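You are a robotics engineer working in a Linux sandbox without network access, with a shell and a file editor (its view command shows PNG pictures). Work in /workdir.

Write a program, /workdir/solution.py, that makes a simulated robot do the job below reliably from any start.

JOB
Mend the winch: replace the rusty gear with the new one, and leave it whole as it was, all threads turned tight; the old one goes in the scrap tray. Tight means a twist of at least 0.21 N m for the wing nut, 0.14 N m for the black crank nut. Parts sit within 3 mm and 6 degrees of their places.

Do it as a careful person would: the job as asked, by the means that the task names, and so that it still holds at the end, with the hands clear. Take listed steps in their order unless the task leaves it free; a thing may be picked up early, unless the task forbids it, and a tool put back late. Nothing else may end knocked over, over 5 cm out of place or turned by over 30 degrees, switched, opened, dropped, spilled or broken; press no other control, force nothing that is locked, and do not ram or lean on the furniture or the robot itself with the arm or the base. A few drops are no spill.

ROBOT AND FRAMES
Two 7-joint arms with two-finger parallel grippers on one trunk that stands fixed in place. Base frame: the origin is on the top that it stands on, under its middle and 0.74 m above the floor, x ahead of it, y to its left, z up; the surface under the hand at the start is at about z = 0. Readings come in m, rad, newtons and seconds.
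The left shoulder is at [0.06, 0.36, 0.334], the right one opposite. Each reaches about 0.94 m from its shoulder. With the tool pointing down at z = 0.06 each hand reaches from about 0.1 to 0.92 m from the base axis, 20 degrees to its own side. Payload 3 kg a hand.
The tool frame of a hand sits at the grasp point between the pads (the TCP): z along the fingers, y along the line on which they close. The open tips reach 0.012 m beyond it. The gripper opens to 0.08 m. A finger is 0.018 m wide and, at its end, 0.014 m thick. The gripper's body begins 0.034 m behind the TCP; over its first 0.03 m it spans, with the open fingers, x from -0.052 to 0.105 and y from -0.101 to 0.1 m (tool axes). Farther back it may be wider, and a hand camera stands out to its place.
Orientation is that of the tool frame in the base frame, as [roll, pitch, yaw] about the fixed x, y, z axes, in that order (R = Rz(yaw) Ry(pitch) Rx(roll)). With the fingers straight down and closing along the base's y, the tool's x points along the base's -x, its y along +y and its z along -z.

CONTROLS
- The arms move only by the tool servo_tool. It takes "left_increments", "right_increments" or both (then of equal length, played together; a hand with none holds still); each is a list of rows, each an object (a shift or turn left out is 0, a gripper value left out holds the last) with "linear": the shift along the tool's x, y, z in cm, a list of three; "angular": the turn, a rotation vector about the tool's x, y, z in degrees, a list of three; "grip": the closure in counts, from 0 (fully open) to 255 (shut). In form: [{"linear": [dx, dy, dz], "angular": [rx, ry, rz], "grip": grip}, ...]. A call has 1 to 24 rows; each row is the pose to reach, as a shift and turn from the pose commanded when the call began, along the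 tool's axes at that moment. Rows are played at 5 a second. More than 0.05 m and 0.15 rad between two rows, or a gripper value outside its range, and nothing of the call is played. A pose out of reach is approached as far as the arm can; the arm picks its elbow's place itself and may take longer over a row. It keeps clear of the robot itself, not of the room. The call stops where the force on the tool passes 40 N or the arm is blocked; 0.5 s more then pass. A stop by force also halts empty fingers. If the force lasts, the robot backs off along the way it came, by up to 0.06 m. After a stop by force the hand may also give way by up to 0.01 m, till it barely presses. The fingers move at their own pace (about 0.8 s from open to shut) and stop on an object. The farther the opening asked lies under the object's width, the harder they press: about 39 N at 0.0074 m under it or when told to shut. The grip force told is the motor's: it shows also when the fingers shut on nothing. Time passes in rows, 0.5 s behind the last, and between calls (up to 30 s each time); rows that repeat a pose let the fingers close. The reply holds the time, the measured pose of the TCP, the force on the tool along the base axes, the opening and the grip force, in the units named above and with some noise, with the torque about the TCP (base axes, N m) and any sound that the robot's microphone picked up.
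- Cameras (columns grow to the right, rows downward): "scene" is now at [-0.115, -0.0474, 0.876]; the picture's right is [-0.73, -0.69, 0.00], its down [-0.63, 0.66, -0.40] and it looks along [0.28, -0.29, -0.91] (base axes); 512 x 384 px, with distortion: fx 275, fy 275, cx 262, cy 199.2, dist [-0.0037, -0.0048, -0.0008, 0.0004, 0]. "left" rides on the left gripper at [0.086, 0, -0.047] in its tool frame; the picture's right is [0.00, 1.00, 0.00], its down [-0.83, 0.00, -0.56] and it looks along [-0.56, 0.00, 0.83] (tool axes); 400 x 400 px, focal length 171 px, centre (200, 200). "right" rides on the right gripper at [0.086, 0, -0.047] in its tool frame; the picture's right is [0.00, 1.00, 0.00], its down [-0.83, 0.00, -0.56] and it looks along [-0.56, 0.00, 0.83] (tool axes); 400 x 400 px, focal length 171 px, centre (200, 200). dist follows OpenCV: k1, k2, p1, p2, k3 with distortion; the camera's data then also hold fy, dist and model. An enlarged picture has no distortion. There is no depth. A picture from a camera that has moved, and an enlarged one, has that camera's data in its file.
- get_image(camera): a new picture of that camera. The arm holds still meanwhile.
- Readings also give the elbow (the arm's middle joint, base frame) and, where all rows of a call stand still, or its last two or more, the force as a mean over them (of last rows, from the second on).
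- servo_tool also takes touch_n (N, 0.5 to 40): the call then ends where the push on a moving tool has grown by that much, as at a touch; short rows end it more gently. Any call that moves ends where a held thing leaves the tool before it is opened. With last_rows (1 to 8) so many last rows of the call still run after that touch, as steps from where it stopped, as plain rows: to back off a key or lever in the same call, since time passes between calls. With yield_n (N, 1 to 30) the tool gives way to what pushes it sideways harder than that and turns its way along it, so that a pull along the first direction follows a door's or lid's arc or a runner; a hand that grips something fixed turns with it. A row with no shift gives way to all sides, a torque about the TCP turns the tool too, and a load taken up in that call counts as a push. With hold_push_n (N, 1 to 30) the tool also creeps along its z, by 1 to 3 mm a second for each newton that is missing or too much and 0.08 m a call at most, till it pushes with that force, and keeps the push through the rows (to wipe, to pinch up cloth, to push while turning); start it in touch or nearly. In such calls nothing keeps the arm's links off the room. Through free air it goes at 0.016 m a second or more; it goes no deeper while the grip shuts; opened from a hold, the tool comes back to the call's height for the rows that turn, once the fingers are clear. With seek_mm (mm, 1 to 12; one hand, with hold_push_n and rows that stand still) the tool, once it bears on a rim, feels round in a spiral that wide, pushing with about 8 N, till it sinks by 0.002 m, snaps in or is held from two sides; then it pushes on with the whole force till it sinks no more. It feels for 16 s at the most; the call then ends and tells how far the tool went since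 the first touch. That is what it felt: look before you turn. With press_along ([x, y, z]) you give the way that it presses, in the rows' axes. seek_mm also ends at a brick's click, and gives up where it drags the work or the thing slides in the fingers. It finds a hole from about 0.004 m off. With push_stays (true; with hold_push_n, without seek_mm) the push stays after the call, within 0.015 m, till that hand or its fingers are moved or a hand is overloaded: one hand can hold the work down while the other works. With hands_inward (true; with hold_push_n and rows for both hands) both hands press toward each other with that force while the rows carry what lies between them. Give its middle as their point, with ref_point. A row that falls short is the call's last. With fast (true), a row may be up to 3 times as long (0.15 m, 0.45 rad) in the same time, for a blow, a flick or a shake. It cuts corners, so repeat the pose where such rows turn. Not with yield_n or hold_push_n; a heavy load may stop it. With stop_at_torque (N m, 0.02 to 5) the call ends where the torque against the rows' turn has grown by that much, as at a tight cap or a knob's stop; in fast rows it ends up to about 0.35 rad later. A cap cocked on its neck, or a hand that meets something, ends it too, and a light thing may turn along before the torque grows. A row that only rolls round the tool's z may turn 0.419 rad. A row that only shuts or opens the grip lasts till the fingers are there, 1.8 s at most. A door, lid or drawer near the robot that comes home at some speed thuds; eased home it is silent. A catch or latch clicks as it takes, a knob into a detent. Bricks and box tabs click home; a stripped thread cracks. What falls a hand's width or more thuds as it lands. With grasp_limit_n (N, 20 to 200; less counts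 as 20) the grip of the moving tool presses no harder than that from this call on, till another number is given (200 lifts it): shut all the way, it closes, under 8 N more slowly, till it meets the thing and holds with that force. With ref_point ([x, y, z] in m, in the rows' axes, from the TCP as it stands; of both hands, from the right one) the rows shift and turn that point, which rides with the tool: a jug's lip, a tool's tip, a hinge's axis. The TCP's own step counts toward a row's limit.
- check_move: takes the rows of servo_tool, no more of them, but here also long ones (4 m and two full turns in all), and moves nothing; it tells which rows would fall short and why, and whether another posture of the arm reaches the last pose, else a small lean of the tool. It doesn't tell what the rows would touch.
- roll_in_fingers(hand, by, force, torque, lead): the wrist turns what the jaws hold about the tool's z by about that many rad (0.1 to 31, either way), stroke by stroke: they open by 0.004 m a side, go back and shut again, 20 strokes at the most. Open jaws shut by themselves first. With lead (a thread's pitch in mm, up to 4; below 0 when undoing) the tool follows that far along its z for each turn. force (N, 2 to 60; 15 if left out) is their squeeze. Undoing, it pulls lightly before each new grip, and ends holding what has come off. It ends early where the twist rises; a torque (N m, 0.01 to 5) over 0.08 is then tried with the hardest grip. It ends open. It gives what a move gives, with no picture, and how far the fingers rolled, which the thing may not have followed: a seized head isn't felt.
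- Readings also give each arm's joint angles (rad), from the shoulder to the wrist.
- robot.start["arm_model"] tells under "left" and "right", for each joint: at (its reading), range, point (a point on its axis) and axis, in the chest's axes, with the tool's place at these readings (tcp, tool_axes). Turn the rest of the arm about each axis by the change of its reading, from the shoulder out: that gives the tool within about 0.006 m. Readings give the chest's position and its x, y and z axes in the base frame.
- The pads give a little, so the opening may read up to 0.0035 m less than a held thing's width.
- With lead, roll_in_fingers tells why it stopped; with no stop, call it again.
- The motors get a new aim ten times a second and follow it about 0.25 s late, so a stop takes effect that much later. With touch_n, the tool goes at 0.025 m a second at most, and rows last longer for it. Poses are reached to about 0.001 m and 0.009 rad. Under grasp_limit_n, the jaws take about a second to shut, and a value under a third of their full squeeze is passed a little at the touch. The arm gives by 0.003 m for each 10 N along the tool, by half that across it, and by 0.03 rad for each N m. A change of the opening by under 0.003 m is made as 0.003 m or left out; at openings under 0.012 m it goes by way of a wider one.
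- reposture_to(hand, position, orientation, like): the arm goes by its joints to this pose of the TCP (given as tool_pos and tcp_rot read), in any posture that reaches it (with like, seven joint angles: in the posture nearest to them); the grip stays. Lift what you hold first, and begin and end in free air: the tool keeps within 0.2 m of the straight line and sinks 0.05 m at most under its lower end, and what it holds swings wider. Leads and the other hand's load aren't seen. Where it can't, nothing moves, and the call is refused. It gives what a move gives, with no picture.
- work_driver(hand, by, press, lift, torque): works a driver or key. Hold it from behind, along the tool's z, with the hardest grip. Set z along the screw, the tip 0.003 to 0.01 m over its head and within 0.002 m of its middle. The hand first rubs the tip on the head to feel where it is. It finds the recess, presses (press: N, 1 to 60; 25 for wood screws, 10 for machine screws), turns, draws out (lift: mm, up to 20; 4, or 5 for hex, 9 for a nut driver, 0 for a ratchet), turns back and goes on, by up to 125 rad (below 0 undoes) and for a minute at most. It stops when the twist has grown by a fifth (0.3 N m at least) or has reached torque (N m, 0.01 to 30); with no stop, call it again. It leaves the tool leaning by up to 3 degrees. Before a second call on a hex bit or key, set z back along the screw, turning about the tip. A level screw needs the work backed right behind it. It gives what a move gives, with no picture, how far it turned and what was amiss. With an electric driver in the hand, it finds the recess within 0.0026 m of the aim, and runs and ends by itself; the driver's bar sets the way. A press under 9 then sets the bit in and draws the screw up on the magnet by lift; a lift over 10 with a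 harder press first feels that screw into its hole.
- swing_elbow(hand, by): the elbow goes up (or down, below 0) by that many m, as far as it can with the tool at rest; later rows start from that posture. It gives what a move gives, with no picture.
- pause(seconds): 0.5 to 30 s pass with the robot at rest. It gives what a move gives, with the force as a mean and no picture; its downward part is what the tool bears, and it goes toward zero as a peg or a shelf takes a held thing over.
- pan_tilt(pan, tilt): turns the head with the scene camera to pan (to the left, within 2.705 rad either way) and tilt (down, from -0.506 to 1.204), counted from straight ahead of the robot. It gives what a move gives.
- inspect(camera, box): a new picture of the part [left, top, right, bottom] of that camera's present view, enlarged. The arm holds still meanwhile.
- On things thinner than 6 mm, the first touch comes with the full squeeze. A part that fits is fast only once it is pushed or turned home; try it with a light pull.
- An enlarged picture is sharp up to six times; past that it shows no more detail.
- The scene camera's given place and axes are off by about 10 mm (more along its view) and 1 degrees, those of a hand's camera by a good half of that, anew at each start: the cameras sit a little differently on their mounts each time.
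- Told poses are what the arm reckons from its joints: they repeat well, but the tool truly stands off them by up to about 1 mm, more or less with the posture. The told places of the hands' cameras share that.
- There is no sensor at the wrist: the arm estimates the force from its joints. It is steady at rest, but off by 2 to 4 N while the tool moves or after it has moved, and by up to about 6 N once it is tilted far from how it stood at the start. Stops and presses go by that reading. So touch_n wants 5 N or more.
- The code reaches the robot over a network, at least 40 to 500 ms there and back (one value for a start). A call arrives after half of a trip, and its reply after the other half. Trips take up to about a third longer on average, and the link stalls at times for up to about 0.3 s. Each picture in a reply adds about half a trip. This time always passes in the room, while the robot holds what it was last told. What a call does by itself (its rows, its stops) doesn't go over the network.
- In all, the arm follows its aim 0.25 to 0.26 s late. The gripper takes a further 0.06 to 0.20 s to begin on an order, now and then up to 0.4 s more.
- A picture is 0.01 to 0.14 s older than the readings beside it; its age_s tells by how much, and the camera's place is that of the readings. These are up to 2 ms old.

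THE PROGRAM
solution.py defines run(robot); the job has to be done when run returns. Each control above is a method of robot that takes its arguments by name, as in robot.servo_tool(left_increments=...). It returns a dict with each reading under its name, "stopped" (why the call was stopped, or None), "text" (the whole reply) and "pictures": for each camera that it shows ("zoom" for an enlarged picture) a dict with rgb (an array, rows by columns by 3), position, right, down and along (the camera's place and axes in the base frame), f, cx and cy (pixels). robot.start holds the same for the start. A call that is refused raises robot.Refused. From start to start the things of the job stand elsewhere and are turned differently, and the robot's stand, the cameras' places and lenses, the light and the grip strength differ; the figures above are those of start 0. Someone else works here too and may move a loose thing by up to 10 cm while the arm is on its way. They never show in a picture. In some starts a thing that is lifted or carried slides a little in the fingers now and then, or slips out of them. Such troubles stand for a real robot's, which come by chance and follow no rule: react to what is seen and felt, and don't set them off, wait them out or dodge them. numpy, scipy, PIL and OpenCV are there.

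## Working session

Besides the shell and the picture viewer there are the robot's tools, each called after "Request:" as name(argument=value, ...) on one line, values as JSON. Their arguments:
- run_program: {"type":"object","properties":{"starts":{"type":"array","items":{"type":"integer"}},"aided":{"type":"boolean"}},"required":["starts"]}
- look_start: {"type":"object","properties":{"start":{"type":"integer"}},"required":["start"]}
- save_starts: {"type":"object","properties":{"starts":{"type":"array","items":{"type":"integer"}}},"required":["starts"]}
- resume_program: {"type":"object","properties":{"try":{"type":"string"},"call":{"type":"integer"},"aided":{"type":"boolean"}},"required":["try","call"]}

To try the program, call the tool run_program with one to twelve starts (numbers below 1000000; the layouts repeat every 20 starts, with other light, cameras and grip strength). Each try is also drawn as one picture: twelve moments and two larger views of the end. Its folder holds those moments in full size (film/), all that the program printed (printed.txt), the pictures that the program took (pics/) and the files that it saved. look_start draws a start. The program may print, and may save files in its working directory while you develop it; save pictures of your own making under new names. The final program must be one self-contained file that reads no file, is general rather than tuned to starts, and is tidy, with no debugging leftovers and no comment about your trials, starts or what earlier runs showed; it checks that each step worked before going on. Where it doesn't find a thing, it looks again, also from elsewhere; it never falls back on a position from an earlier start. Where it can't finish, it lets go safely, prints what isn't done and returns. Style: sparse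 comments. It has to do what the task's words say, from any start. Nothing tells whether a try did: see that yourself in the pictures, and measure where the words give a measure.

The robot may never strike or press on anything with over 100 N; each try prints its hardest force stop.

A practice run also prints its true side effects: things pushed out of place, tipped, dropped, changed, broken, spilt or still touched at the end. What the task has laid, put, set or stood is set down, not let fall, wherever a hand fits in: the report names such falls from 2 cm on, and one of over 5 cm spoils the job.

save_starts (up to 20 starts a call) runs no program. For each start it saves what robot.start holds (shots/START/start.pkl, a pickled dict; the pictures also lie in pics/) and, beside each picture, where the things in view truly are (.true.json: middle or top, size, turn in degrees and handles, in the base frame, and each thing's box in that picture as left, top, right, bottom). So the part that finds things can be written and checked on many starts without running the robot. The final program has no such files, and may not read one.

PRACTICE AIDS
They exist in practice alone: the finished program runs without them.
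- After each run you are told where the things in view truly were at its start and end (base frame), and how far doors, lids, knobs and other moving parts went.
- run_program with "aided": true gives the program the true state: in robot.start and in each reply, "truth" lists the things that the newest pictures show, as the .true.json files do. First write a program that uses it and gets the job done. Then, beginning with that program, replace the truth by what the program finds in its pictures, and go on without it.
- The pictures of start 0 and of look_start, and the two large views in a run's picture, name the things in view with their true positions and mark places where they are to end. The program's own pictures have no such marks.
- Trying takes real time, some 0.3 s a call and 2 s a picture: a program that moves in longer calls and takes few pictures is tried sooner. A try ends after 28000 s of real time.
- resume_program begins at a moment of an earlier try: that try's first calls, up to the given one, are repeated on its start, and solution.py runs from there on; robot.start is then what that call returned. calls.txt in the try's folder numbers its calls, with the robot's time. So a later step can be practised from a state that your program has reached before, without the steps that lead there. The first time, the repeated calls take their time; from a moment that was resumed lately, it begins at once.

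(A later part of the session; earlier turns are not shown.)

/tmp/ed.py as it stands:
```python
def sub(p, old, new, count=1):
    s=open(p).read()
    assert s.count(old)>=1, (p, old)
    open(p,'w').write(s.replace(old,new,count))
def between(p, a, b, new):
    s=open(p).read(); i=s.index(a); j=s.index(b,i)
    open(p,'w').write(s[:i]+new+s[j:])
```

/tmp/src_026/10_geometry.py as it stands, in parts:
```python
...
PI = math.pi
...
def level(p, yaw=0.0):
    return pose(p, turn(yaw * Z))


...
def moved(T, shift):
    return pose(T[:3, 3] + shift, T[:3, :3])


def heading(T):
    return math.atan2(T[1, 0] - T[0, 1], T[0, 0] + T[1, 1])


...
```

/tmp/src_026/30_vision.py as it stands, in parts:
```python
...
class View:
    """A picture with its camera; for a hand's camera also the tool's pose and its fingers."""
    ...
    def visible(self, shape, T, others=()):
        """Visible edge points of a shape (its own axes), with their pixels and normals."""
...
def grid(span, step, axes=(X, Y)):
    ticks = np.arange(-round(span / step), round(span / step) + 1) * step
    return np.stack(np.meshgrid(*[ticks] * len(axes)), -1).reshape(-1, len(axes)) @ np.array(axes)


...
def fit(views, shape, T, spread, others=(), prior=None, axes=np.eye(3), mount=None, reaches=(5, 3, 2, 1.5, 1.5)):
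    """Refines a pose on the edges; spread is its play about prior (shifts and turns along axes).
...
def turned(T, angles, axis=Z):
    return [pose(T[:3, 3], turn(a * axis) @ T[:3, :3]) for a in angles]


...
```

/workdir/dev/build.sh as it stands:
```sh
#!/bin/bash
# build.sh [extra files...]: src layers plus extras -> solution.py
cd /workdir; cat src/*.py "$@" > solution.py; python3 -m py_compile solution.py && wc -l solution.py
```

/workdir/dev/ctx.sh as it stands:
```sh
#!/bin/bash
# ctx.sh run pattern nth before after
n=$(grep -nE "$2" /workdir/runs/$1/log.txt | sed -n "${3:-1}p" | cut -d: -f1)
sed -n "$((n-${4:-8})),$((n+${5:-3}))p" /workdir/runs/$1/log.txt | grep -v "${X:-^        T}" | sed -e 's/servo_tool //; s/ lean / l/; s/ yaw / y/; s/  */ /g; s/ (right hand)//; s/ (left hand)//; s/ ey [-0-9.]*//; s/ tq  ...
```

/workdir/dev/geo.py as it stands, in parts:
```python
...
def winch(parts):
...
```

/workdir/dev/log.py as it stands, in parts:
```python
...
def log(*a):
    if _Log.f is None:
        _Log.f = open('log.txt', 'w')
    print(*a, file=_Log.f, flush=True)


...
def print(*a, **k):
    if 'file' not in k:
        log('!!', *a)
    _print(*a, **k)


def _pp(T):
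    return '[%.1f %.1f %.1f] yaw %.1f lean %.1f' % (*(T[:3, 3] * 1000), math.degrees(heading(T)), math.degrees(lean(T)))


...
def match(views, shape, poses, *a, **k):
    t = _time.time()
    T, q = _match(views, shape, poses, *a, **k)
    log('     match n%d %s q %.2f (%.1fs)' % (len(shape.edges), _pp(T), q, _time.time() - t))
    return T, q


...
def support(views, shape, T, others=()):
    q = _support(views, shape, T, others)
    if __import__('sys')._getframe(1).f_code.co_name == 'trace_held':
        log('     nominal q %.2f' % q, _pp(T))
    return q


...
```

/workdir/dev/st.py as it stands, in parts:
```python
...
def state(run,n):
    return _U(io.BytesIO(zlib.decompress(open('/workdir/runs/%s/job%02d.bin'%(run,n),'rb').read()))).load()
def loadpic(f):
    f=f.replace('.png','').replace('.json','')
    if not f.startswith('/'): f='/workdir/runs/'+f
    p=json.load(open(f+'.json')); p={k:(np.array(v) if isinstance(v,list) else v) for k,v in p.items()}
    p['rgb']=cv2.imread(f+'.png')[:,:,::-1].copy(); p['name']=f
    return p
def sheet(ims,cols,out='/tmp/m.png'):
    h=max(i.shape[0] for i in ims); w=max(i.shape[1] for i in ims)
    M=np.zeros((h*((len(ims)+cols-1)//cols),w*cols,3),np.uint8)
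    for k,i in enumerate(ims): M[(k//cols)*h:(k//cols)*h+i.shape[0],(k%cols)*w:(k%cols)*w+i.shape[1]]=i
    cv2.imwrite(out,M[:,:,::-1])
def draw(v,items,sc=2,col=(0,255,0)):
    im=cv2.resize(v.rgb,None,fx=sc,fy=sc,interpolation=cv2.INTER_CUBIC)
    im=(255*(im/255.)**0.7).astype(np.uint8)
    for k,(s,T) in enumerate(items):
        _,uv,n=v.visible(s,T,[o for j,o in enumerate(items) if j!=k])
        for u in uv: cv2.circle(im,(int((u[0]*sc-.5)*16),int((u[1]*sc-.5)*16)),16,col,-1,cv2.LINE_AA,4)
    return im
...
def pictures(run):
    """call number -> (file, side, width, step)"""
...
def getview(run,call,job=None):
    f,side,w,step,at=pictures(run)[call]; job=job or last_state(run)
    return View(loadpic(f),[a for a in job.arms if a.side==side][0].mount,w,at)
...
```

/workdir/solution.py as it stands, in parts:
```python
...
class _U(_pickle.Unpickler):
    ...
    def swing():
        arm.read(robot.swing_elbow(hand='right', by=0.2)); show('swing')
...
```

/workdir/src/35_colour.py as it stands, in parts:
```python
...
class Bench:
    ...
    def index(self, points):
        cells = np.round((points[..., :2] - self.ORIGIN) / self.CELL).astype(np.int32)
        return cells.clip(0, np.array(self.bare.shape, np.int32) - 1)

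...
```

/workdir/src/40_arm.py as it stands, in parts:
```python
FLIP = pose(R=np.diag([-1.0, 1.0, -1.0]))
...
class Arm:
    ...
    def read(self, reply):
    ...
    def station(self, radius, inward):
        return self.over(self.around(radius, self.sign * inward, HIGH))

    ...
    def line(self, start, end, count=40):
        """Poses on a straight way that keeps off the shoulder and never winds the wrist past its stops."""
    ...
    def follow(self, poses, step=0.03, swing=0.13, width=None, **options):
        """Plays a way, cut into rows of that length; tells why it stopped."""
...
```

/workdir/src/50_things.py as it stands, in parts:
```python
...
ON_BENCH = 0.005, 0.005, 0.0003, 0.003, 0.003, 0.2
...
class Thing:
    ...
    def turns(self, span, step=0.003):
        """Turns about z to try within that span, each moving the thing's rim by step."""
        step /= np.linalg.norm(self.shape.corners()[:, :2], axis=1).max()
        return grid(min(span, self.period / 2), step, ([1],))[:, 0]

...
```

Request:
resume_program(try="040_start204", call=567, aided=true)

```text
start 204: the program ran to its end; ended at 1022 s after 11 calls; force stops 0; side effects: none; picture: runs/042_start204/film.png
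truly, at the start (base frame, m): winch frame middle [0.263, 0.213, 0.055], turned -107.0 degrees; new gear middle [0.321, 0.057, 0.044], turned 31.0 degrees; winch cover plate middle [0.263, 0.213, 0.06], turned -107.0 degrees; winch crank middle [0.288, 0.175, 0.106], turned -107.0 degrees; wing nut middle [0.286, 0.286, 0.067], turned -107.0 degrees; wing nut middle [0.24, 0.141, 0.067], turned -107.0 degrees; black crank nut middle [0.254, 0.185, 0.108], turned -107.0 degrees; winch scrap top [0.263, -0.165, 0.004], turned -174.0 degrees; leaflet middle [0.473, 0.249, 0.133], turned -94.0 degrees; oil can middle [0.63, 0.58, 0.093], turned -75.0 degrees; scrap tray middle [0.263, -0.165, 0.018], turned -174.0 degrees
truly, at the end (base frame, m): winch frame middle [0.208, 0.064, 0.055], turned -96.0 degrees; new gear middle [0.205, 0.034, 0.056], turned 143.0 degrees; winch cover plate middle [0.207, 0.064, 0.06], turned -96.0 degrees; winch crank middle [0.501, -0.237, 0.024], turned -119.0 degrees; wing nut middle [0.215, 0.139, 0.068], turned -5.0 degrees; wing nut middle [0.2, -0.012, 0.067], turned -60.0 degrees; rusty gear middle [0.284, -0.147, 0.048], turned -114.0 degrees; scrap tray middle [0.263, -0.165, 0.018], turned -174.0 degrees; leaflet middle [0.473, 0.249, 0.133], turned -94.0 degrees; oil can middle [0.63, 0.58, 0.093], turned -75.0 degrees
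down [ 2.83  0.31 -1.48  2.76  0.75  0.47 -1.43] [200.8 -11.8 110.2] yaw 119.1 lean 0.3
swing [ 2.84  0.12 -1.57  2.79  0.36  0.37 -1.15] [201.0 -11.8 110.3] yaw 119.1 lean 0.3
down [ 2.55  0.11 -1.29  2.79  0.34  0.33 -1.14] [200.8 -12.5 101.1] yaw 119.1 lean 0.3
swing [ 2.55  0.11 -1.29  2.79  0.34  0.33 -1.13] [200.5 -12.3 101.2] yaw 119.1 lean 0.3
swing [ 2.55  0.11 -1.29  2.79  0.34  0.33 -1.13] [200.5 -12.3 101.2] yaw 119.1 lean 0.3
up [ 2.19 -0.1  -1.06  2.81 -0.21  0.39 -0.74] [201.1 -12.6 121.6] yaw 119.1 lean 0.2
up [ 2.1  -0.2  -0.99  2.8  -0.36  0.48 -0.64] [200.6 -12.6 142.1] yaw 119.1 lean 0.3
up [ 2.03 -0.29 -0.93  2.79 -0.43  0.57 -0.59] [200.4 -12.4 161.5] yaw 119.1 lean 0.3
up [ 2.01 -0.37 -0.91  2.77 -0.47  0.66 -0.55] [200.5 -11.6 182.2] yaw 119.1 lean 0.3
swing [ 1.87 -0.32 -0.75  2.78 -0.36  0.63 -0.63] [200.7 -12.0 181.5] yaw 119.1 lean 0.3
dict_keys(['stopped', 'text', 'clock', 'left_tool_pos', 'left_tcp_rot', 'left_ft_force', 'left_wrist_torque', 'left_width', 'left_grasp_force', 'left_joint angles', 'left_elbow', 'right_tool_pos', 'right_tcp_rot', 'right_ft_force', 'right_wrist_torque', 'right_width', 'right_grasp_force', 'right_joint angles', 'right_elbow', "right joints allow a turn about the tool's z of", 'chest position', 'chest axes', 'head pan, tilt', 'truth', 'pictures', 'arm_model'])
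```

```bash
cd /workdir && cat > dev/x_esc.py <<'E'


def run(robot):
    arm = Arm.__new__(Arm); arm.robot, arm.side, arm.sign, arm.held, arm.bumps = robot, 'right', 1, None, 0
    arm.shoulder = np.array([0.06, -0.36, 0])
    r = arm.read(robot.pause(seconds=0.5)); arm.goal = arm.at
    def show(w): print(w, arm.joints, _pp(arm.at @ FLIP))
    show('start'); print(r['left_tool_pos'], r['left_elbow'], r['left_joint angles'])
    def rep(r, b, q2, q4, dz=0):
        T = moved(arm.station(r, b), dz * Z)
        try:
            arm.read(robot.reposture_to(hand='right', position=T[:3, 3].tolist(), like=[b, q2, 0, q4, 0, 1.13, -PI / 4], orientation=Rotation.from_matrix(T[:3, :3]).as_euler('xyz').tolist()))
            arm.goal = arm.at; show(('ok', r, b)); return True
        except robot.Refused as e:
            print(r, b, dz, e)
    for a in [(.49, .95, -.2, 2.2), (.55, .95, 0, 2.0, .02), (.52, .95, -.1, 2.1), (.49, .85, -.2, 2.2), (.45, .95, -.3, 2.3), (.49, .95, -.2, 2.2, .05), (.6, .95, .15, 1.9), (.49, .6, -.2, 2.2)]:
        if rep(*a):
            break
E
dev/build.sh dev/log.py dev/x_esc.py; grep -h reposture runs/03[0-9]*/log.txt runs/040*/log.txt -B1 | grep -v reposture | grep -oE "\[[-0-9. ]+\] yaw [-0-9.]+|q3.*" | paste - - | cut -c1-120 | tail -20
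```

```text
2033 solution.py
[379.1 87.6 349.6] yaw 99.1	q3 2.43 q7 -0.77 q2 0.01 ey -0.29
[379.4 87.0 350.3] yaw 99.2	q3 2.29 q7 -0.77 q2 0.01 ey -0.30
[380.5 87.9 350.9] yaw 99.7	q3 2.20 q7 -0.79 q2 0.01 ey -0.30
[379.7 87.1 350.4] yaw 99.2	q3 2.10 q7 -0.77 q2 0.01 ey -0.30
[379.5 87.0 350.7] yaw 99.6	q3 2.00 q7 -0.77 q2 0.02 ey -0.30
[380.8 88.0 349.9] yaw 99.6	q3 2.29 q7 -0.79 q2 0.01 ey -0.29
[380.4 87.0 350.3] yaw 99.2	q3 2.15 q7 -0.77 q2 0.02 ey -0.30
[379.9 88.1 349.1] yaw 99.6	q3 2.02 q7 -0.78 q2 0.01 ey -0.30
[378.8 87.5 350.6] yaw 99.5	q3 1.93 q7 -0.76 q2 0.03 ey -0.30
[380.0 86.5 351.5] yaw 99.5	q3 1.70 q7 -0.69 q2 0.12 ey -0.32
[379.4 87.4 350.5] yaw 99.3	q3 1.51 q7 -0.97 q2 -0.24 ey -0.25
[380.3 87.3 350.5] yaw 99.2	q3 1.99 q7 -0.77 q2 0.02 ey -0.30
[379.5 86.2 350.3] yaw 99.5	q3 2.02 q7 -0.77 q2 0.03 ey -0.30
[380.2 87.8 350.5] yaw 99.3	q3 1.52 q7 -0.92 q2 -0.17 ey -0.26
[379.8 87.6 350.0] yaw 99.4	q3 1.51 q7 -0.92 q2 -0.17 ey -0.26
[380.1 88.0 350.3] yaw 99.7	q3 1.53 q7 -0.93 q2 -0.17 ey -0.26
[380.0 -87.7 350.0] yaw -99.2	q3 1.65 q7 -0.46 q2 0.42 ey 0.35
[380.6 87.8 349.2] yaw 99.4	q3 2.06 q7 -0.78 q2 0.01 ey -0.29
[379.1 87.6 350.5] yaw 99.6	q3 1.50 q7 -0.90 q2 -0.14 ey -0.27
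[379.7 -88.9 348.8] yaw -99.4	q3 1.62 q7 -0.48 q2 0.39 ey 0.35
```

Request:
resume_program(try="040_start218", call=199, aided=true)

```text
start 218: the program ran to its end; ended at 486 s after 3 calls; force stops 0; side effects: winch wing is still touched; picture: runs/043_start218/film.png
truly, at the start (base frame, m): winch frame middle [0.121, -0.142, 0.055], turned -10.0 degrees; new gear middle [0.236, -0.359, 0.044], turned 143.0 degrees; winch cover plate middle [0.121, -0.142, 0.06], turned -10.0 degrees; winch crank middle [0.156, -0.113, 0.106], turned -10.0 degrees; wing nut middle [0.047, -0.128, 0.067], turned -10.0 degrees; wing nut middle [0.196, -0.156, 0.067], turned -10.0 degrees; black crank nut middle [0.15, -0.147, 0.108], turned -10.0 degrees; leaflet middle [0.413, -0.246, 0.133], turned -95.0 degrees; scrap tray middle [0.181, -0.545, 0.018], turned -83.0 degrees; oil can middle [0.48, 0.13, 0.093], turned -75.0 degrees; wire brush middle [0.47, -0.77, 0.02], turned -98.0 degrees
truly, at the end (base frame, m): winch frame middle [0.257, 0.099, 0.055], turned 46.0 degrees; new gear middle [0.236, -0.359, 0.044], turned 143.0 degrees; winch cover plate middle [0.257, 0.099, 0.06], turned 46.0 degrees; winch crank middle [0.271, -0.086, 0.024], turned 0.0 degrees; wing nut middle [0.205, 0.044, 0.067], turned 46.0 degrees; wing nut middle [0.38, 0.088, 0.334], turned 99.0 degrees; black crank nut middle [0.21, -0.059, 0.008], turned -59.0 degrees; rusty gear middle [0.278, 0.12, 0.056], turned 47.0 degrees; oil can middle [0.48, 0.13, 0.093], turned -75.0 degrees; leaflet middle [0.413, -0.246, 0.133], turned -95.0 degrees
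start [-0.92  0.01  1.87  2.02 -0.01  1.12 -0.78] [379.9 87.8 350.1] yaw 99.6 lean 0.2
[0.4059, 0.4124, 0.3293] [-0.0551, 0.3331, 0.6381] [-0.201, -0.625, 0.045, 2.67, 0.033, 1.093, -0.815]
0.49 0.95 0 it found no way there; nothing moved
('ok', 0.55, 0.95) [-0.68  0.03  1.64  2.02 -0.03  1.13 -0.76] [379.6 88.2 350.3] yaw 99.6 lean 0.4
```

```bash
cd /workdir && python3 - <<'E'
import sys; sys.path.insert(0,'/tmp')
from ed import *
p='/workdir/dev/x_esc.py'
s=open(p).read(); s=s[:s.index('    for a in [')]+'''    def swing(by):
        arm.read(robot.swing_elbow(hand='right', by=by)); show(('swing', by))
    def to(r):
        arm.follow(arm.line(arm.goal, arm.station(r, .95))); show(('to', r))
    def probe():
        for a in [(.49, .95, -.2, 2.2), (.49, .95, -.2, 2.2, .05), (.45, .95, -.3, 2.3), (.49, .85, -.2, 2.2), (.62, .95, .25, 1.8)]:
            if rep(*a):
                break
    to(.47); swing(-.03); to(.63); swing(.2); to(.47)
    swing(.2); to(.63); swing(-.03); to(.47); to(.55); probe()
'''
open(p,'w').write(s)
E
dev/build.sh dev/log.py dev/x_esc.py
```

```text
2040 solution.py
```

Request:
resume_program(try="040_start218", call=199, aided=true)

```text
start 218: the program ran to its end; ended at 503 s after 12 calls; force stops 0; side effects: winch wing is still touched; picture: runs/044_start218/film.png
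truly, at the start (base frame, m): winch frame middle [0.121, -0.142, 0.055], turned -10.0 degrees; new gear middle [0.236, -0.359, 0.044], turned 143.0 degrees; winch cover plate middle [0.121, -0.142, 0.06], turned -10.0 degrees; winch crank middle [0.156, -0.113, 0.106], turned -10.0 degrees; wing nut middle [0.047, -0.128, 0.067], turned -10.0 degrees; wing nut middle [0.196, -0.156, 0.067], turned -10.0 degrees; black crank nut middle [0.15, -0.147, 0.108], turned -10.0 degrees; leaflet middle [0.413, -0.246, 0.133], turned -95.0 degrees; scrap tray middle [0.181, -0.545, 0.018], turned -83.0 degrees; oil can middle [0.48, 0.13, 0.093], turned -75.0 degrees; wire brush middle [0.47, -0.77, 0.02], turned -98.0 degrees
truly, at the end (base frame, m): winch frame middle [0.257, 0.099, 0.055], turned 46.0 degrees; new gear middle [0.236, -0.359, 0.044], turned 143.0 degrees; winch cover plate middle [0.257, 0.099, 0.06], turned 46.0 degrees; winch crank middle [0.271, -0.086, 0.024], turned 0.0 degrees; wing nut middle [0.205, 0.044, 0.067], turned 46.0 degrees; wing nut middle [0.345, 0.039, 0.315], turned 99.0 degrees; black crank nut middle [0.21, -0.059, 0.008], turned -59.0 degrees; rusty gear middle [0.278, 0.12, 0.056], turned 47.0 degrees; oil can middle [0.48, 0.13, 0.093], turned -75.0 degrees; leaflet middle [0.413, -0.246, 0.133], turned -95.0 degrees
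start [-0.92  0.01  1.87  2.02 -0.01  1.12 -0.78] [379.9 87.8 350.1] yaw 99.6 lean 0.2
[0.4059, 0.4124, 0.3293] [-0.0551, 0.3331, 0.6381] [-0.201, -0.625, 0.045, 2.67, 0.033, 1.093, -0.815]
('to', 0.47) [-1.13  0.43  2.16  2.32 -0.4   1.11 -0.47] [332.7 21.8 330.4] yaw 99.4 lean 0.1
('swing', -0.03) [-0.91  0.61  2.    2.29 -0.59  1.2  -0.32] [333.2 22.5 329.5] yaw 99.4 lean 0.1
('to', 0.63) [-0.07  0.58  1.25  1.72 -0.58  1.27 -0.43] [426.3 151.9 330.3] yaw 99.4 lean 0.0
('swing', 0.2) [ 0.45  0.29  0.56  1.74 -0.17  1.16 -0.68] [426.4 152.6 330.5] yaw 99.4 lean 0.0
('to', 0.47) [ 0.39 -0.27  0.53  2.33  0.16  1.04 -0.91] [332.5 22.0 329.8] yaw 99.4 lean 0.2
('swing', 0.2) [ 0.39 -0.27  0.53  2.33  0.16  1.04 -0.91] [332.6 22.2 329.8] yaw 99.4 lean 0.2
('to', 0.63) [ 0.43  0.29  0.58  1.74 -0.17  1.15 -0.68] [426.8 152.8 330.8] yaw 99.4 lean 0.3
('swing', -0.03) [-0.06  0.56  1.23  1.72 -0.55  1.25 -0.44] [426.5 152.0 330.5] yaw 99.4 lean 0.3
('to', 0.47) [-0.98  0.55  2.04  2.31 -0.53  1.16 -0.37] [333.0 22.6 329.8] yaw 99.4 lean 0.4
('to', 0.55) [-0.54  0.35  1.6   2.05 -0.38  1.12 -0.51] [379.9 87.5 330.3] yaw 99.4 lean 0.3
('ok', 0.49, 0.95) [ 0.93 -0.17  0.02  2.27  0.01  1.04 -0.79] [345.0 38.6 330.1] yaw 99.5 lean 0.1
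```

```bash
cd /workdir && cat > /tmp/v2.py <<'E'
import sys; sys.path.insert(0,'/workdir/dev')
from st import *
for run in sorted(glob.glob('/workdir/runs/040*')):
    run=os.path.basename(run); job=state(run,3); done=state(run,4); w=job.winch
    side=job.arm.side; good=done.arm.mount.error.copy(); e0=job.arm.mount.error.copy()
    P=pictures(run); cs=[c for c in P if P[c][3]==3 and P[c][1]==side][:3]
    out='%s %s before %s'%(run[-3:],side[0],((e0-good)*1000).round(0))
    for c in cs[:2]:
        job.arm.mount.error=e0.copy(); v=getview(run,c,job)
        T,q=match([v],w.shape,turned(w.pose,w.turns(.04)),grid(.012,.001),.001,ON_BENCH)
        T=fit([v],w.shape,T,(.01,.01,.01,.03,.03,.2))
        job.arm.mount.error[:3]+=(T[2,3])*job.arm.mount.told[2,:3]*0
        T2=fit([v],w.shape,level(T[:3,3]*[1,1,0],heading(T)),(.01,.01,1e-5,1e-4,1e-4,.2),mount=job.arm.mount)
        out+=' | q %.2f>%.2f %s d %s'%(q,support([v],w.shape,T2),((job.arm.mount.error-good)*1000).round(0),((T2-done.winch.pose)[:2,3]*1000).round(1))
    print(re.sub(r'\. ?',' ',out) if 0 else out)
E
python3 /tmp/v2.py
```

```text
200 l before [ 0.  1. -1.  6. -2.  1.] | q 0.76>0.80 [ 0.  0.  0. -3. -2. -1.] d [-0.4  0.6] | q 0.76>0.79 [-0.  1.  0.  3. -1. -1.] d [-0.3  0.1]
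202 r before [ 0.  0. -0.  4.  0.  0.] | q 0.74>0.75 [ 0.  0. -0.  5. -2.  2.] d [-0.9  0.9] | q 0.74>0.74 [-0. -0. -0.  2.  1.  1.] d [-0.6 -0.6]
203 r before [-0.  0. -0.  5.  0. -0.] | q 0.79>0.79 [ 0. -0. -0.  3. -1.  1.] d [-0.4  0.1] | q 0.78>0.78 [ 0. -0.  0.  2. -2. -1.] d [ 0.5 -0.3]
204 r before [-1.  0. -0.  4.  7. -3.] | q 0.78>0.78 [-1. -0. -0. -0.  4. -3.] d [-0.3  0.8] | q 0.76>0.78 [ 0.  0. -0.  1. -1.  1.] d [ 0. -0.]
205 r before [ 0.  1. -0.  6. -4.  1.] | q 0.80>0.80 [ 0.  0. -0.  3. -2. -1.] d [-0.4 -0.1] | q 0.76>0.78 [-0.  0. -0.  3.  2. -1.] d [ 0.  -0.9]
206 l before [-1.  1. -1.  6.  4. -1.] | q 0.71>0.77 [ -2.   0.   0.  -2.  10. -13.] d [-0.7  0.5] | q 0.62>0.66 [-0.  1. -0. -1.  1. -5.] d [-0.5 -0.4]
207 r before [-0.  1. -1. 11.  3. -2.] | q 0.77>0.77 [-0.  1. -1.  3.  1. -0.] d [-0.7 -0.6] | q 0.65>0.76 [ -1.   0.   1.  -0.   9. -10.] d [0.  0.8]
214 r before [-0.  1. -0.  5.  2. -2.] | q 0.77>0.77 [ 0.  0. -0.  2. -1. -0.] d [-0.6 -0.1] | q 0.70>0.71 [-0.  0. -0.  2. -1. -1.] d [ 0.3 -0.3]
216 l before [ 1.  1. -0.  6. -5.  3.] | q 0.78>0.80 [ 0. -0.  0. -2. -1.  2.] d [-0.4  0.1] | q 0.79>0.79 [ 0.  0. -0.  0. -3.  2.] d [-0.   0.3]
218 r before [-1.  2. -1. 15.  7. -1.] | q 0.70>0.75 [-0.  0. -0.  2.  3. -2.] d [-0.6 -0.4] | q 0.72>0.80 [ -2.   0.   0.   2.  11. -11.] d [-0.3 -0.1]
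```

```bash
cd /workdir && cat > /tmp/v3.py <<'E'
import sys; sys.path.insert(0,'/workdir/dev')
from st import *
def own(run,side,job):
    P=pictures(run); arm=[a for a in job.arms if a.side==side][0]
    cs=[c for c in P if P[c][3]==1 and P[c][1]==side][:2]
    vs=[View(loadpic(P[c][0]),arm.mount,P[c][2],P[c][4]) for c in cs]
    return vs+[View(loadpic(run+'/pics/000_'+side),arm.mount,.08)],arm
if __name__=='__main__':
    ims=[]
    for run in sorted(glob.glob('/workdir/runs/0[34][0-9]*')):
        run=os.path.basename(run)
        if not os.path.exists('/workdir/runs/%s/job02.bin'%run) or 'step 1 survey' not in open('/workdir/runs/%s/log.txt'%run).read(): continue
        job=state(run,2)
        for side in ('right','left'):
            vs,arm=own(run,side,job)
            q=[support([v],v.fingers,v.tool) for v in vs]
            e=arm.mount.error*1000
            if max(abs(e[:3]))>8 or np.mean(q)<.6: print(run,side,e.round(0),np.round(q,2))
            if run=='040_start203' and side=='left': ims+=[draw(v,[(v.fingers,v.tool)],4)[1050:1600,200:1400] for v in vs]
    sheet(ims,1)
E
python3 /tmp/v3.py
```

```text
030_start127 right [-2.  4. 10.  4. -6.  3.] [0.88 0.85 0.87]
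031_start121 right [ -5.  -2. -10.  10.  -6.  -3.] [0.89 0.94 0.93]
031_start121 left [  2.   1. -11.   3.  -4.  -7.] [0.91 0.8  0.87]
031_start123 right [ -6. -11.   1.   3.  -5.  -2.] [0.85 0.88 0.73]
031_start131 right [ 3.  1.  9.  6. 11. 15.] [0.81 0.93 0.86]
031_start134 left [ 2.  8. -9. -1. -2.  2.] [0.91 0.79 0.86]
034_start144 left [ -0.  -0. -15.   5.  -2.   5.] [0.78 0.79 0.82]
034_start154 right [-3. -0. 16.  2.  2. -3.] [0.86 0.86 0.78]
034_start158 right [-4. -4. 12.  7.  7.  6.] [0.87 0.92 0.85]
035_start161 right [-1.  4. -9.  2.  3. 13.] [0.94 0.96 0.94]
035_start164 left [-4. -1. 18.  7. -5. -6.] [0.78 0.79 0.75]
040_start202 right [ -7.   2. -13.   3.   4.   5.] [0.84 0.88 0.74]
040_start202 left [-4. -1.  8.  1. -7. -8.] [0.85 0.85 0.76]
040_start203 left [  6.  -0. -14.   2.  -0.  -3.] [0.89 0.76 0.84]
040_start204 left [  0.   3. -12.  -0.  -1.  -2.] [0.85 0.88 0.9 ]
040_start205 left [  4.  -4. -11.   1.  -4. -10.] [0.88 0.83 0.87]
040_start214 left [1. 4. 8. 9. 5. 8.] [0.78 0.79 0.82]
040_start216 right [-8.  1. -6. 10.  2.  9.] [0.85 0.89 0.8 ]
040_start216 left [ 3. -6.  9. 13. -2. -1.] [0.82 0.77 0.74]
```

View /tmp/m.png

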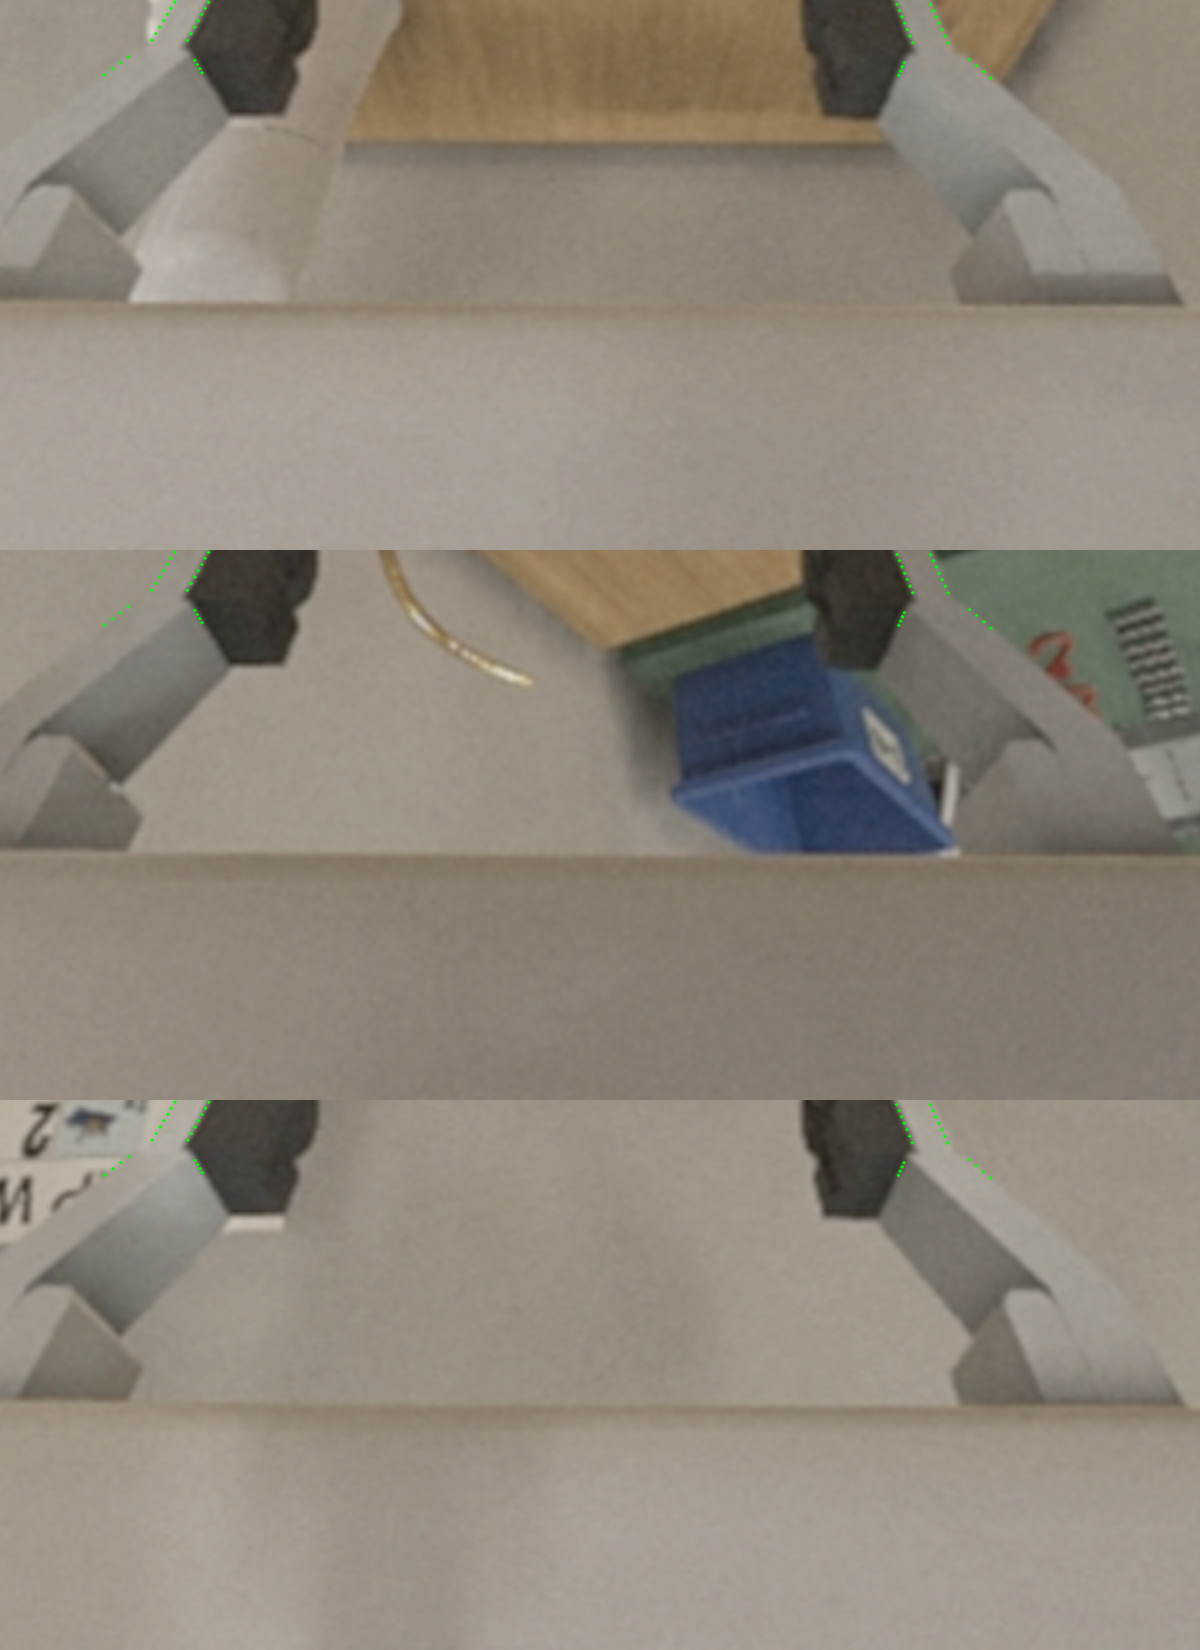

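```bash
cd /workdir && cat > /tmp/v4.py <<'E'
import sys; sys.path.insert(0,'/workdir/dev')
from st import *
res=[]
for run in sorted(glob.glob('/workdir/runs/03[45]*')+glob.glob('/workdir/runs/040*')):
    run=os.path.basename(run)
    if not os.path.exists('/workdir/runs/%s/job04.bin'%run): continue
    job=state(run,2); done=state(run,4); w=job.winch; P=pictures(run); out=run[-3:]
    for arm,fin in zip(job.arms,done.arms):
        vs=[View(loadpic(P[c][0]),arm.mount,P[c][2],P[c][4]) for c in P if P[c][3]==1 and P[c][1]==arm.side]
        later=[View(loadpic(P[c][0]),arm.mount,P[c][2],P[c][4]) for c in P if P[c][3]==2 and P[c][1]==arm.side][:2]
        def lq(): return np.round([match([v],w.shape,turned(w.pose,w.turns(.04)),grid(.008,.001),.001,ON_BENCH)[1] for v in later],2)
        e0=arm.mount.error.copy(); n=[len(v.visible(w.shape,w.pose)[0]) for v in vs]; q0=lq()
        T=fit(vs,w.shape,w.pose,ON_BENCH,mount=arm.mount)
        e1=arm.mount.error
        if fin is done.arm:
            g=fin.mount.error; res.append([(e0-g)*1000,(e1-g)*1000]); out+=' *%s %d %s -> %s'%(arm.side[0],sum(k>300 for k in n),((e0-g)*1000)[3:].round(0),((e1-g)*1000)[3:].round(0))
        else: out+=' %s %d ch %s'%(arm.side[0],sum(k>300 for k in n),((e1-e0)*1000)[3:].round(0))
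        if later: out+=' q %s>%s'%(q0,lq())
    print(out.replace('. ',' ').replace('.]',']'))
print(np.sqrt((np.array(res)**2).mean(0)).round(1))
E
python3 /tmp/v4.py
```

```text
141 r 3 ch [-8 -3  1] *l 1 [ 3  2 -0] -> [-4  3  0] q [0.67 0.72]>[0.68 0.75]
144 *r 2 [ 9  5 -2] -> [ 2  8 -4] q [0.67 0.56]>[0.66 0.57] l 3 ch [-1  1  1]
153 *r 1 [ 6 -2 -0] -> [-1  5 -4] l 2 ch [-2  1 -0] q [0.63 0.62]>[0.67 0.69]
154 *r 2 [ 3  0 -1] -> [ 2  0 -1] l 3 ch [-1  2 -0] q [0.64 0.7 ]>[0.64 0.73]
157 *r 2 [ 5  2 -2] -> [ 4  2 -2] l 2 ch [-9  8 -3] q [0.72 0.61]>[0.78 0.71]
158 *r 2 [ 6  2 -1] -> [ 1 -0  0] q [0.71 0.68]>[0.71 0.71] l 2 ch [-9 -1  1]
161 r 3 ch [-1 -2  1] *l 2 [ 9 -2  1] -> [ 3 -1  1] q [0.71 0.64]>[0.77 0.72]
163 *r 2 [ 7  1 -0] -> [ 3  6 -4] l 2 ch [-8  6 -3] q [0.78 0.62]>[0.83 0.78]
164 *r 2 [10 -2  0] -> [ 2 -0 -1] l 2 ch [-5 -1  1] q [0.59 0.6 ]>[0.62 0.67]
171 *r 2 [7 1 0] -> [ 3  3 -1] l 2 ch [-3  6 -3] q [0.69 0.66]>[0.75 0.69]
173 *r 2 [ 6  0 -1] -> [-1  1 -1] q [0.64 0.64]>[0.65 0.59] l 2 ch [-4 -4  2]
174 *r 2 [9 0 0] -> [2 0 0] q [0.65 0.69]>[0.69 0.7 ] l 3 ch [-7  1  1]
177 *r 2 [4 1 1] -> [2 1 1] l 2 ch [-2  4 -2] q [0.75 0.78]>[0.78 0.79]
178 *r 2 [ 6 -1  1] -> [ 3 -3  3] l 2 ch [-7  0  0] q [0.71 0.7 ]>[0.66 0.57]
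200 r 2 ch [-3  6 -4] *l 1 [ 6 -2  1] -> [ 3 -2  2] q [0.73 0.69]>[0.71 0.72]
202 *r 3 [4 0 0] -> [-0  0  1] l 2 ch [-6 -1  0] q [0.74 0.69]>[0.76 0.71]
203 *r 2 [ 5  0 -0] -> [ 1  1 -1] l 2 ch [-11   5  -1] q [0.63 0.61]>[0.71 0.68]
204 *r 1 [ 4  7 -3] -> [ 1  5 -3] l 3 ch [-8 -3  0] q [0.69 0.63]>[0.81 0.79]
205 *r 2 [ 6 -4  1] -> [ 1 -4  1] l 3 ch [-0  2  2]
206 r 2 ch [-7  1 -0] *l 1 [ 6  4 -1] -> [ 2 -3  3] q [0.66 0.65]>[0.62 0.66]
207 *r 2 [11  3 -2] -> [ 1 -0 -0] l 2 ch [-9 -0 -0]
214 *r 2 [ 5  2 -2] -> [ 3  4 -3] q [0.65 0.68]>[0.66 0.68] l 3 ch [-1 -0  1]
216 r 1 ch [-11   2  -0] *l 2 [ 6 -5  3] -> [ 2  2 -3]
218 *r 2 [15  7 -1] -> [-0  2  2] l 2 ch [-5  3 -2] q [0.68 0.68]>[0.64 0.67]
[[0.4 0.7 0.5 7.1 3.  1.3]
 [0.4 0.3 0.3 2.2 3.2 2. ]]
```

```bash
cd /workdir && grep -nE "^==|^!!" runs/040_start216/log.txt | sed -n '1,40p' | grep -B1 '!!' | cut -c1-90; W=190 dev/ctx.sh 040_start216 "missed the wing" 1 22 40 | cut -c1-170
```

```text
141:== step 5 take_off crank after call 98
182:!! Trying again: the crank slipped out of the fingers
--
560:== step 12 screw_on wing nut after call 362
706:!! Trying again: the fingers missed the wing nut
721:!! Trying again: the fingers came down on something beside the wing nut
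734:!! Trying again: the fingers came down on something beside the wing nut
747:!! Trying again: the fingers came down on something beside the wing nut
760:!! Trying again: the fingers came down on something beside the wing nut
--
1031:== step 17 make_way after call 739
1036:!! The winch is mended.
1037:!! steps 17
 #473 left_=1 t874 [342.5 142.1 83.7] y-51.2 l0.4 f[ 1. -0. 2.] w 19.2 q3 1.19 q2 0.23
 twist 0.18 at -59
 #475 left_=1 t877 [343.0 141.4 84.0] y-51.0 l0.5 f[ 3. -2. 3.] w 3.4 q3 1.20 q2 0.23
 #476 left_=2 t878 [343.4 142.0 83.9] y-57.6 l0.1 f[ 4. -0. 14.] w 3.7 q3 1.20 q2 0.24
 > twist wing nut
 #478 left_=1 t881 [343.8 141.2 84.4] y-57.5 l0.7 f[ 3. -4. 4.] w 18.6 q3 1.21 q2 0.24
 twist 0.28 at -65
 #480 left_=1 t883 [343.5 142.0 85.3] y-57.3 l0.9 f[ 1. -2. 6.] w 3.7 q3 1.23 q2 0.24
 #481 left_=2 t884 [343.7 142.2 85.3] y-61.4 l0.2 f[ 2. 4. 20.] w 3.7 q3 1.23 q2 0.24
 > twist wing nut
 #483 left_=1 t887 [344.2 141.5 85.9] y-61.4 l0.6 f[ 2. -4. 5.] w 18.6 q3 1.23 q2 0.25
 twist 0.17 at -69
 #485 left_=1 t890 [344.2 142.0 86.4] y-61.2 l0.7 f[-1. -1. 11.] w 3.7 q3 1.24 q2 0.24
 #486 left_=2 t890 [344.6 142.6 86.3] y-68.2 l0.5 f[ 4. 4. 22.] w 4.0 q3 1.24 q2 0.25
 > twist wing nut
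 #488 left_=1 t894 [345.5 142.2 87.3] y-67.5 l0.7 f[ 4. -2. 4.] w 18.0 q3 1.26 q2 0.26
 twist 0.34 at -76
 #490 left_=1 t896 [343.8 143.9 89.1] y-67.2 l0.7 f[ 4. -1. 9.] w 0.0 q3 1.30 q2 0.25 STOP row 1:  limit at 62 N 
!! Trying again: the fingers missed the wing nut
 > recover
 #491 left_=1 t898 [343.6 143.7 89.1] y-67.1 l0.6 f[ 1. -1. 3.] w 6.2 q3 1.31 q2 0.25
 #492 left_=3 t899 [344.3 144.7 153.2] y-67.1 l0.6 f[ 2. -2. 2.] w 5.9 q3 1.91 q2 0.48
 #493 left_=1 t900 [343.5 143.0 155.3] y-67.6 l0.3 f[ 2. -1. 5.] w 5.9 q3 1.92 q2 0.48
 > grasp left wing nut 
 #494 left_=12 t903 [379.7 -88.9 348.8] y-99.4 l0.6 f[ 1. -1. 2.] w 5.9 q3 1.62 q2 0.39
 #495 reposture_to hand=left posit=[0.34502471383730293, -0.038573597346793165, 0.33] like=[np.float64(0.95), -0.2, 0, 2.2, 0, 1.13, -0.7853981633974483] orien=[-3.141592
 #496 left_=10 t909 [342.3 142.5 134.9] y-68.8 l0.1 f[ 2. -2. 3.] w 17.0 q3 -0.08 q2 -0.14
 #498 inspect camer=left box=[31, 103, 276, 348]
 match n2164 [301.9 73.3 -0.0] y-117.9 l0.0 q 0.67 (0.6s)
 > trace_fitted wing nut
 match n298 [337.2 140.4 57.6] y-75.8 l0.5 q 0.60 (0.2s)
 #499 left_=1 t912 [338.5 141.3 134.5] y-75.9 l0.2 f[1. 1. 3.] w 17.0 q3 -0.09 q2 -0.15
 #500 left_=15 touch=8 t916 [338.7 141.2 89.4] y-75.7 l0.2 f[-1. -2. 2.] w 17.0 q3 -0.08 q2 0.03 STOP row 15: touch; line
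!! Trying again: the fingers came down on something beside the wing nut
 > recover
 #501 left_=1 t917 [338.8 141.2 89.4] y-75.7 l0.2 f[-1. -2. 2.] w 22.9 q3 -0.08 q2 0.03
 #502 left_=3 t918 [338.0 141.2 154.6] y-75.8 l0.2 f[ 1. -1. 5.] w 22.9 q3 -0.07 q2 -0.22
 #503 left_=1 t919 [339.0 141.0 154.8] y-75.8 l0.2 f[ 1. -0. 5.] w 22.9 q3 -0.07 q2 -0.22
 > grasp left wing nut 
 #504 left_=1 t920 [337.2 140.7 135.3] y-75.8 l0.2 f[ 0. -0. 3.] w 17.0 q3 -0.07 q2 -0.15
 #506 inspect camer=left box=[43, 107, 287, 351]
 match n2164 [302.3 73.7 0.0] y-117.9 l0.0 q 0.72 (1.1s)
 > trace_fitted wing nut
 match n298 [337.6 140.8 57.9] y-77.6 l0.6 q 0.63 (0.1s)
 #507 left_=1 t923 [338.2 140.7 135.3] y-77.7 l0.1 f[0. 0. 4.] w 17.0 q3 -0.07 q2 -0.15
 #508 left_=16 touch=8 t927 [337.9 141.0 89.2] y-77.7 l0.1 f[ 2. -3. 5.] w 17.0 q3 -0.07 q2 0.03 STOP row 16: touch; line
!! Trying again: the fingers came down on something beside the wing nut
 > recover
 #509 left_=1 t928 [337.9 141.0 89.2] y-77.6 l0.1 f[ 2. -3. 4.] w 22.9 q3 -0.07 q2 0.03
 #510 left_=3 t929 [337.8 141.2 155.2] y-77.6 l0.2 f[ 2. -0. 4.] w 22.9 q3 -0.06 q2 -0.23
 #511 left_=1 t930 [337.8 141.1 154.8] y-77.6 l0.1 f[ 2. -0. 4.] w 22.9 q3 -0.06 q2 -0.22
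 > grasp left wing nut 
 #512 left_=1 t931 [337.9 140.9 135.0] y-77.7 l0.2 f[ 1. -2. 2.] w 17.0 q3 -0.07 q2 -0.15
 #514 inspect camer=left box=[46, 108, 290, 352]
 match n2164 [302.2 73.5 0.0] y-117.9 l0.0 q 0.71 (0.8s)
 > trace_fitted wing nut
 match n298 [337.5 140.6 57.9] y-76.4 l0.5 q 0.61 (0.1s)
 #515 left_=1 t934 [337.9 140.8 135.0] y-76.5 l0.2 f[ 2. -1. 2.] w 17.0 q3 -0.07 q2 -0.15
 #516 left_=16 touch=8 t938 [337.9 140.8 89.3] y-76.5 l0.2 f[ 1. -2. 4.] w 17.0 q3 -0.06 q2 0.03 STOP row 15: touch; line
```

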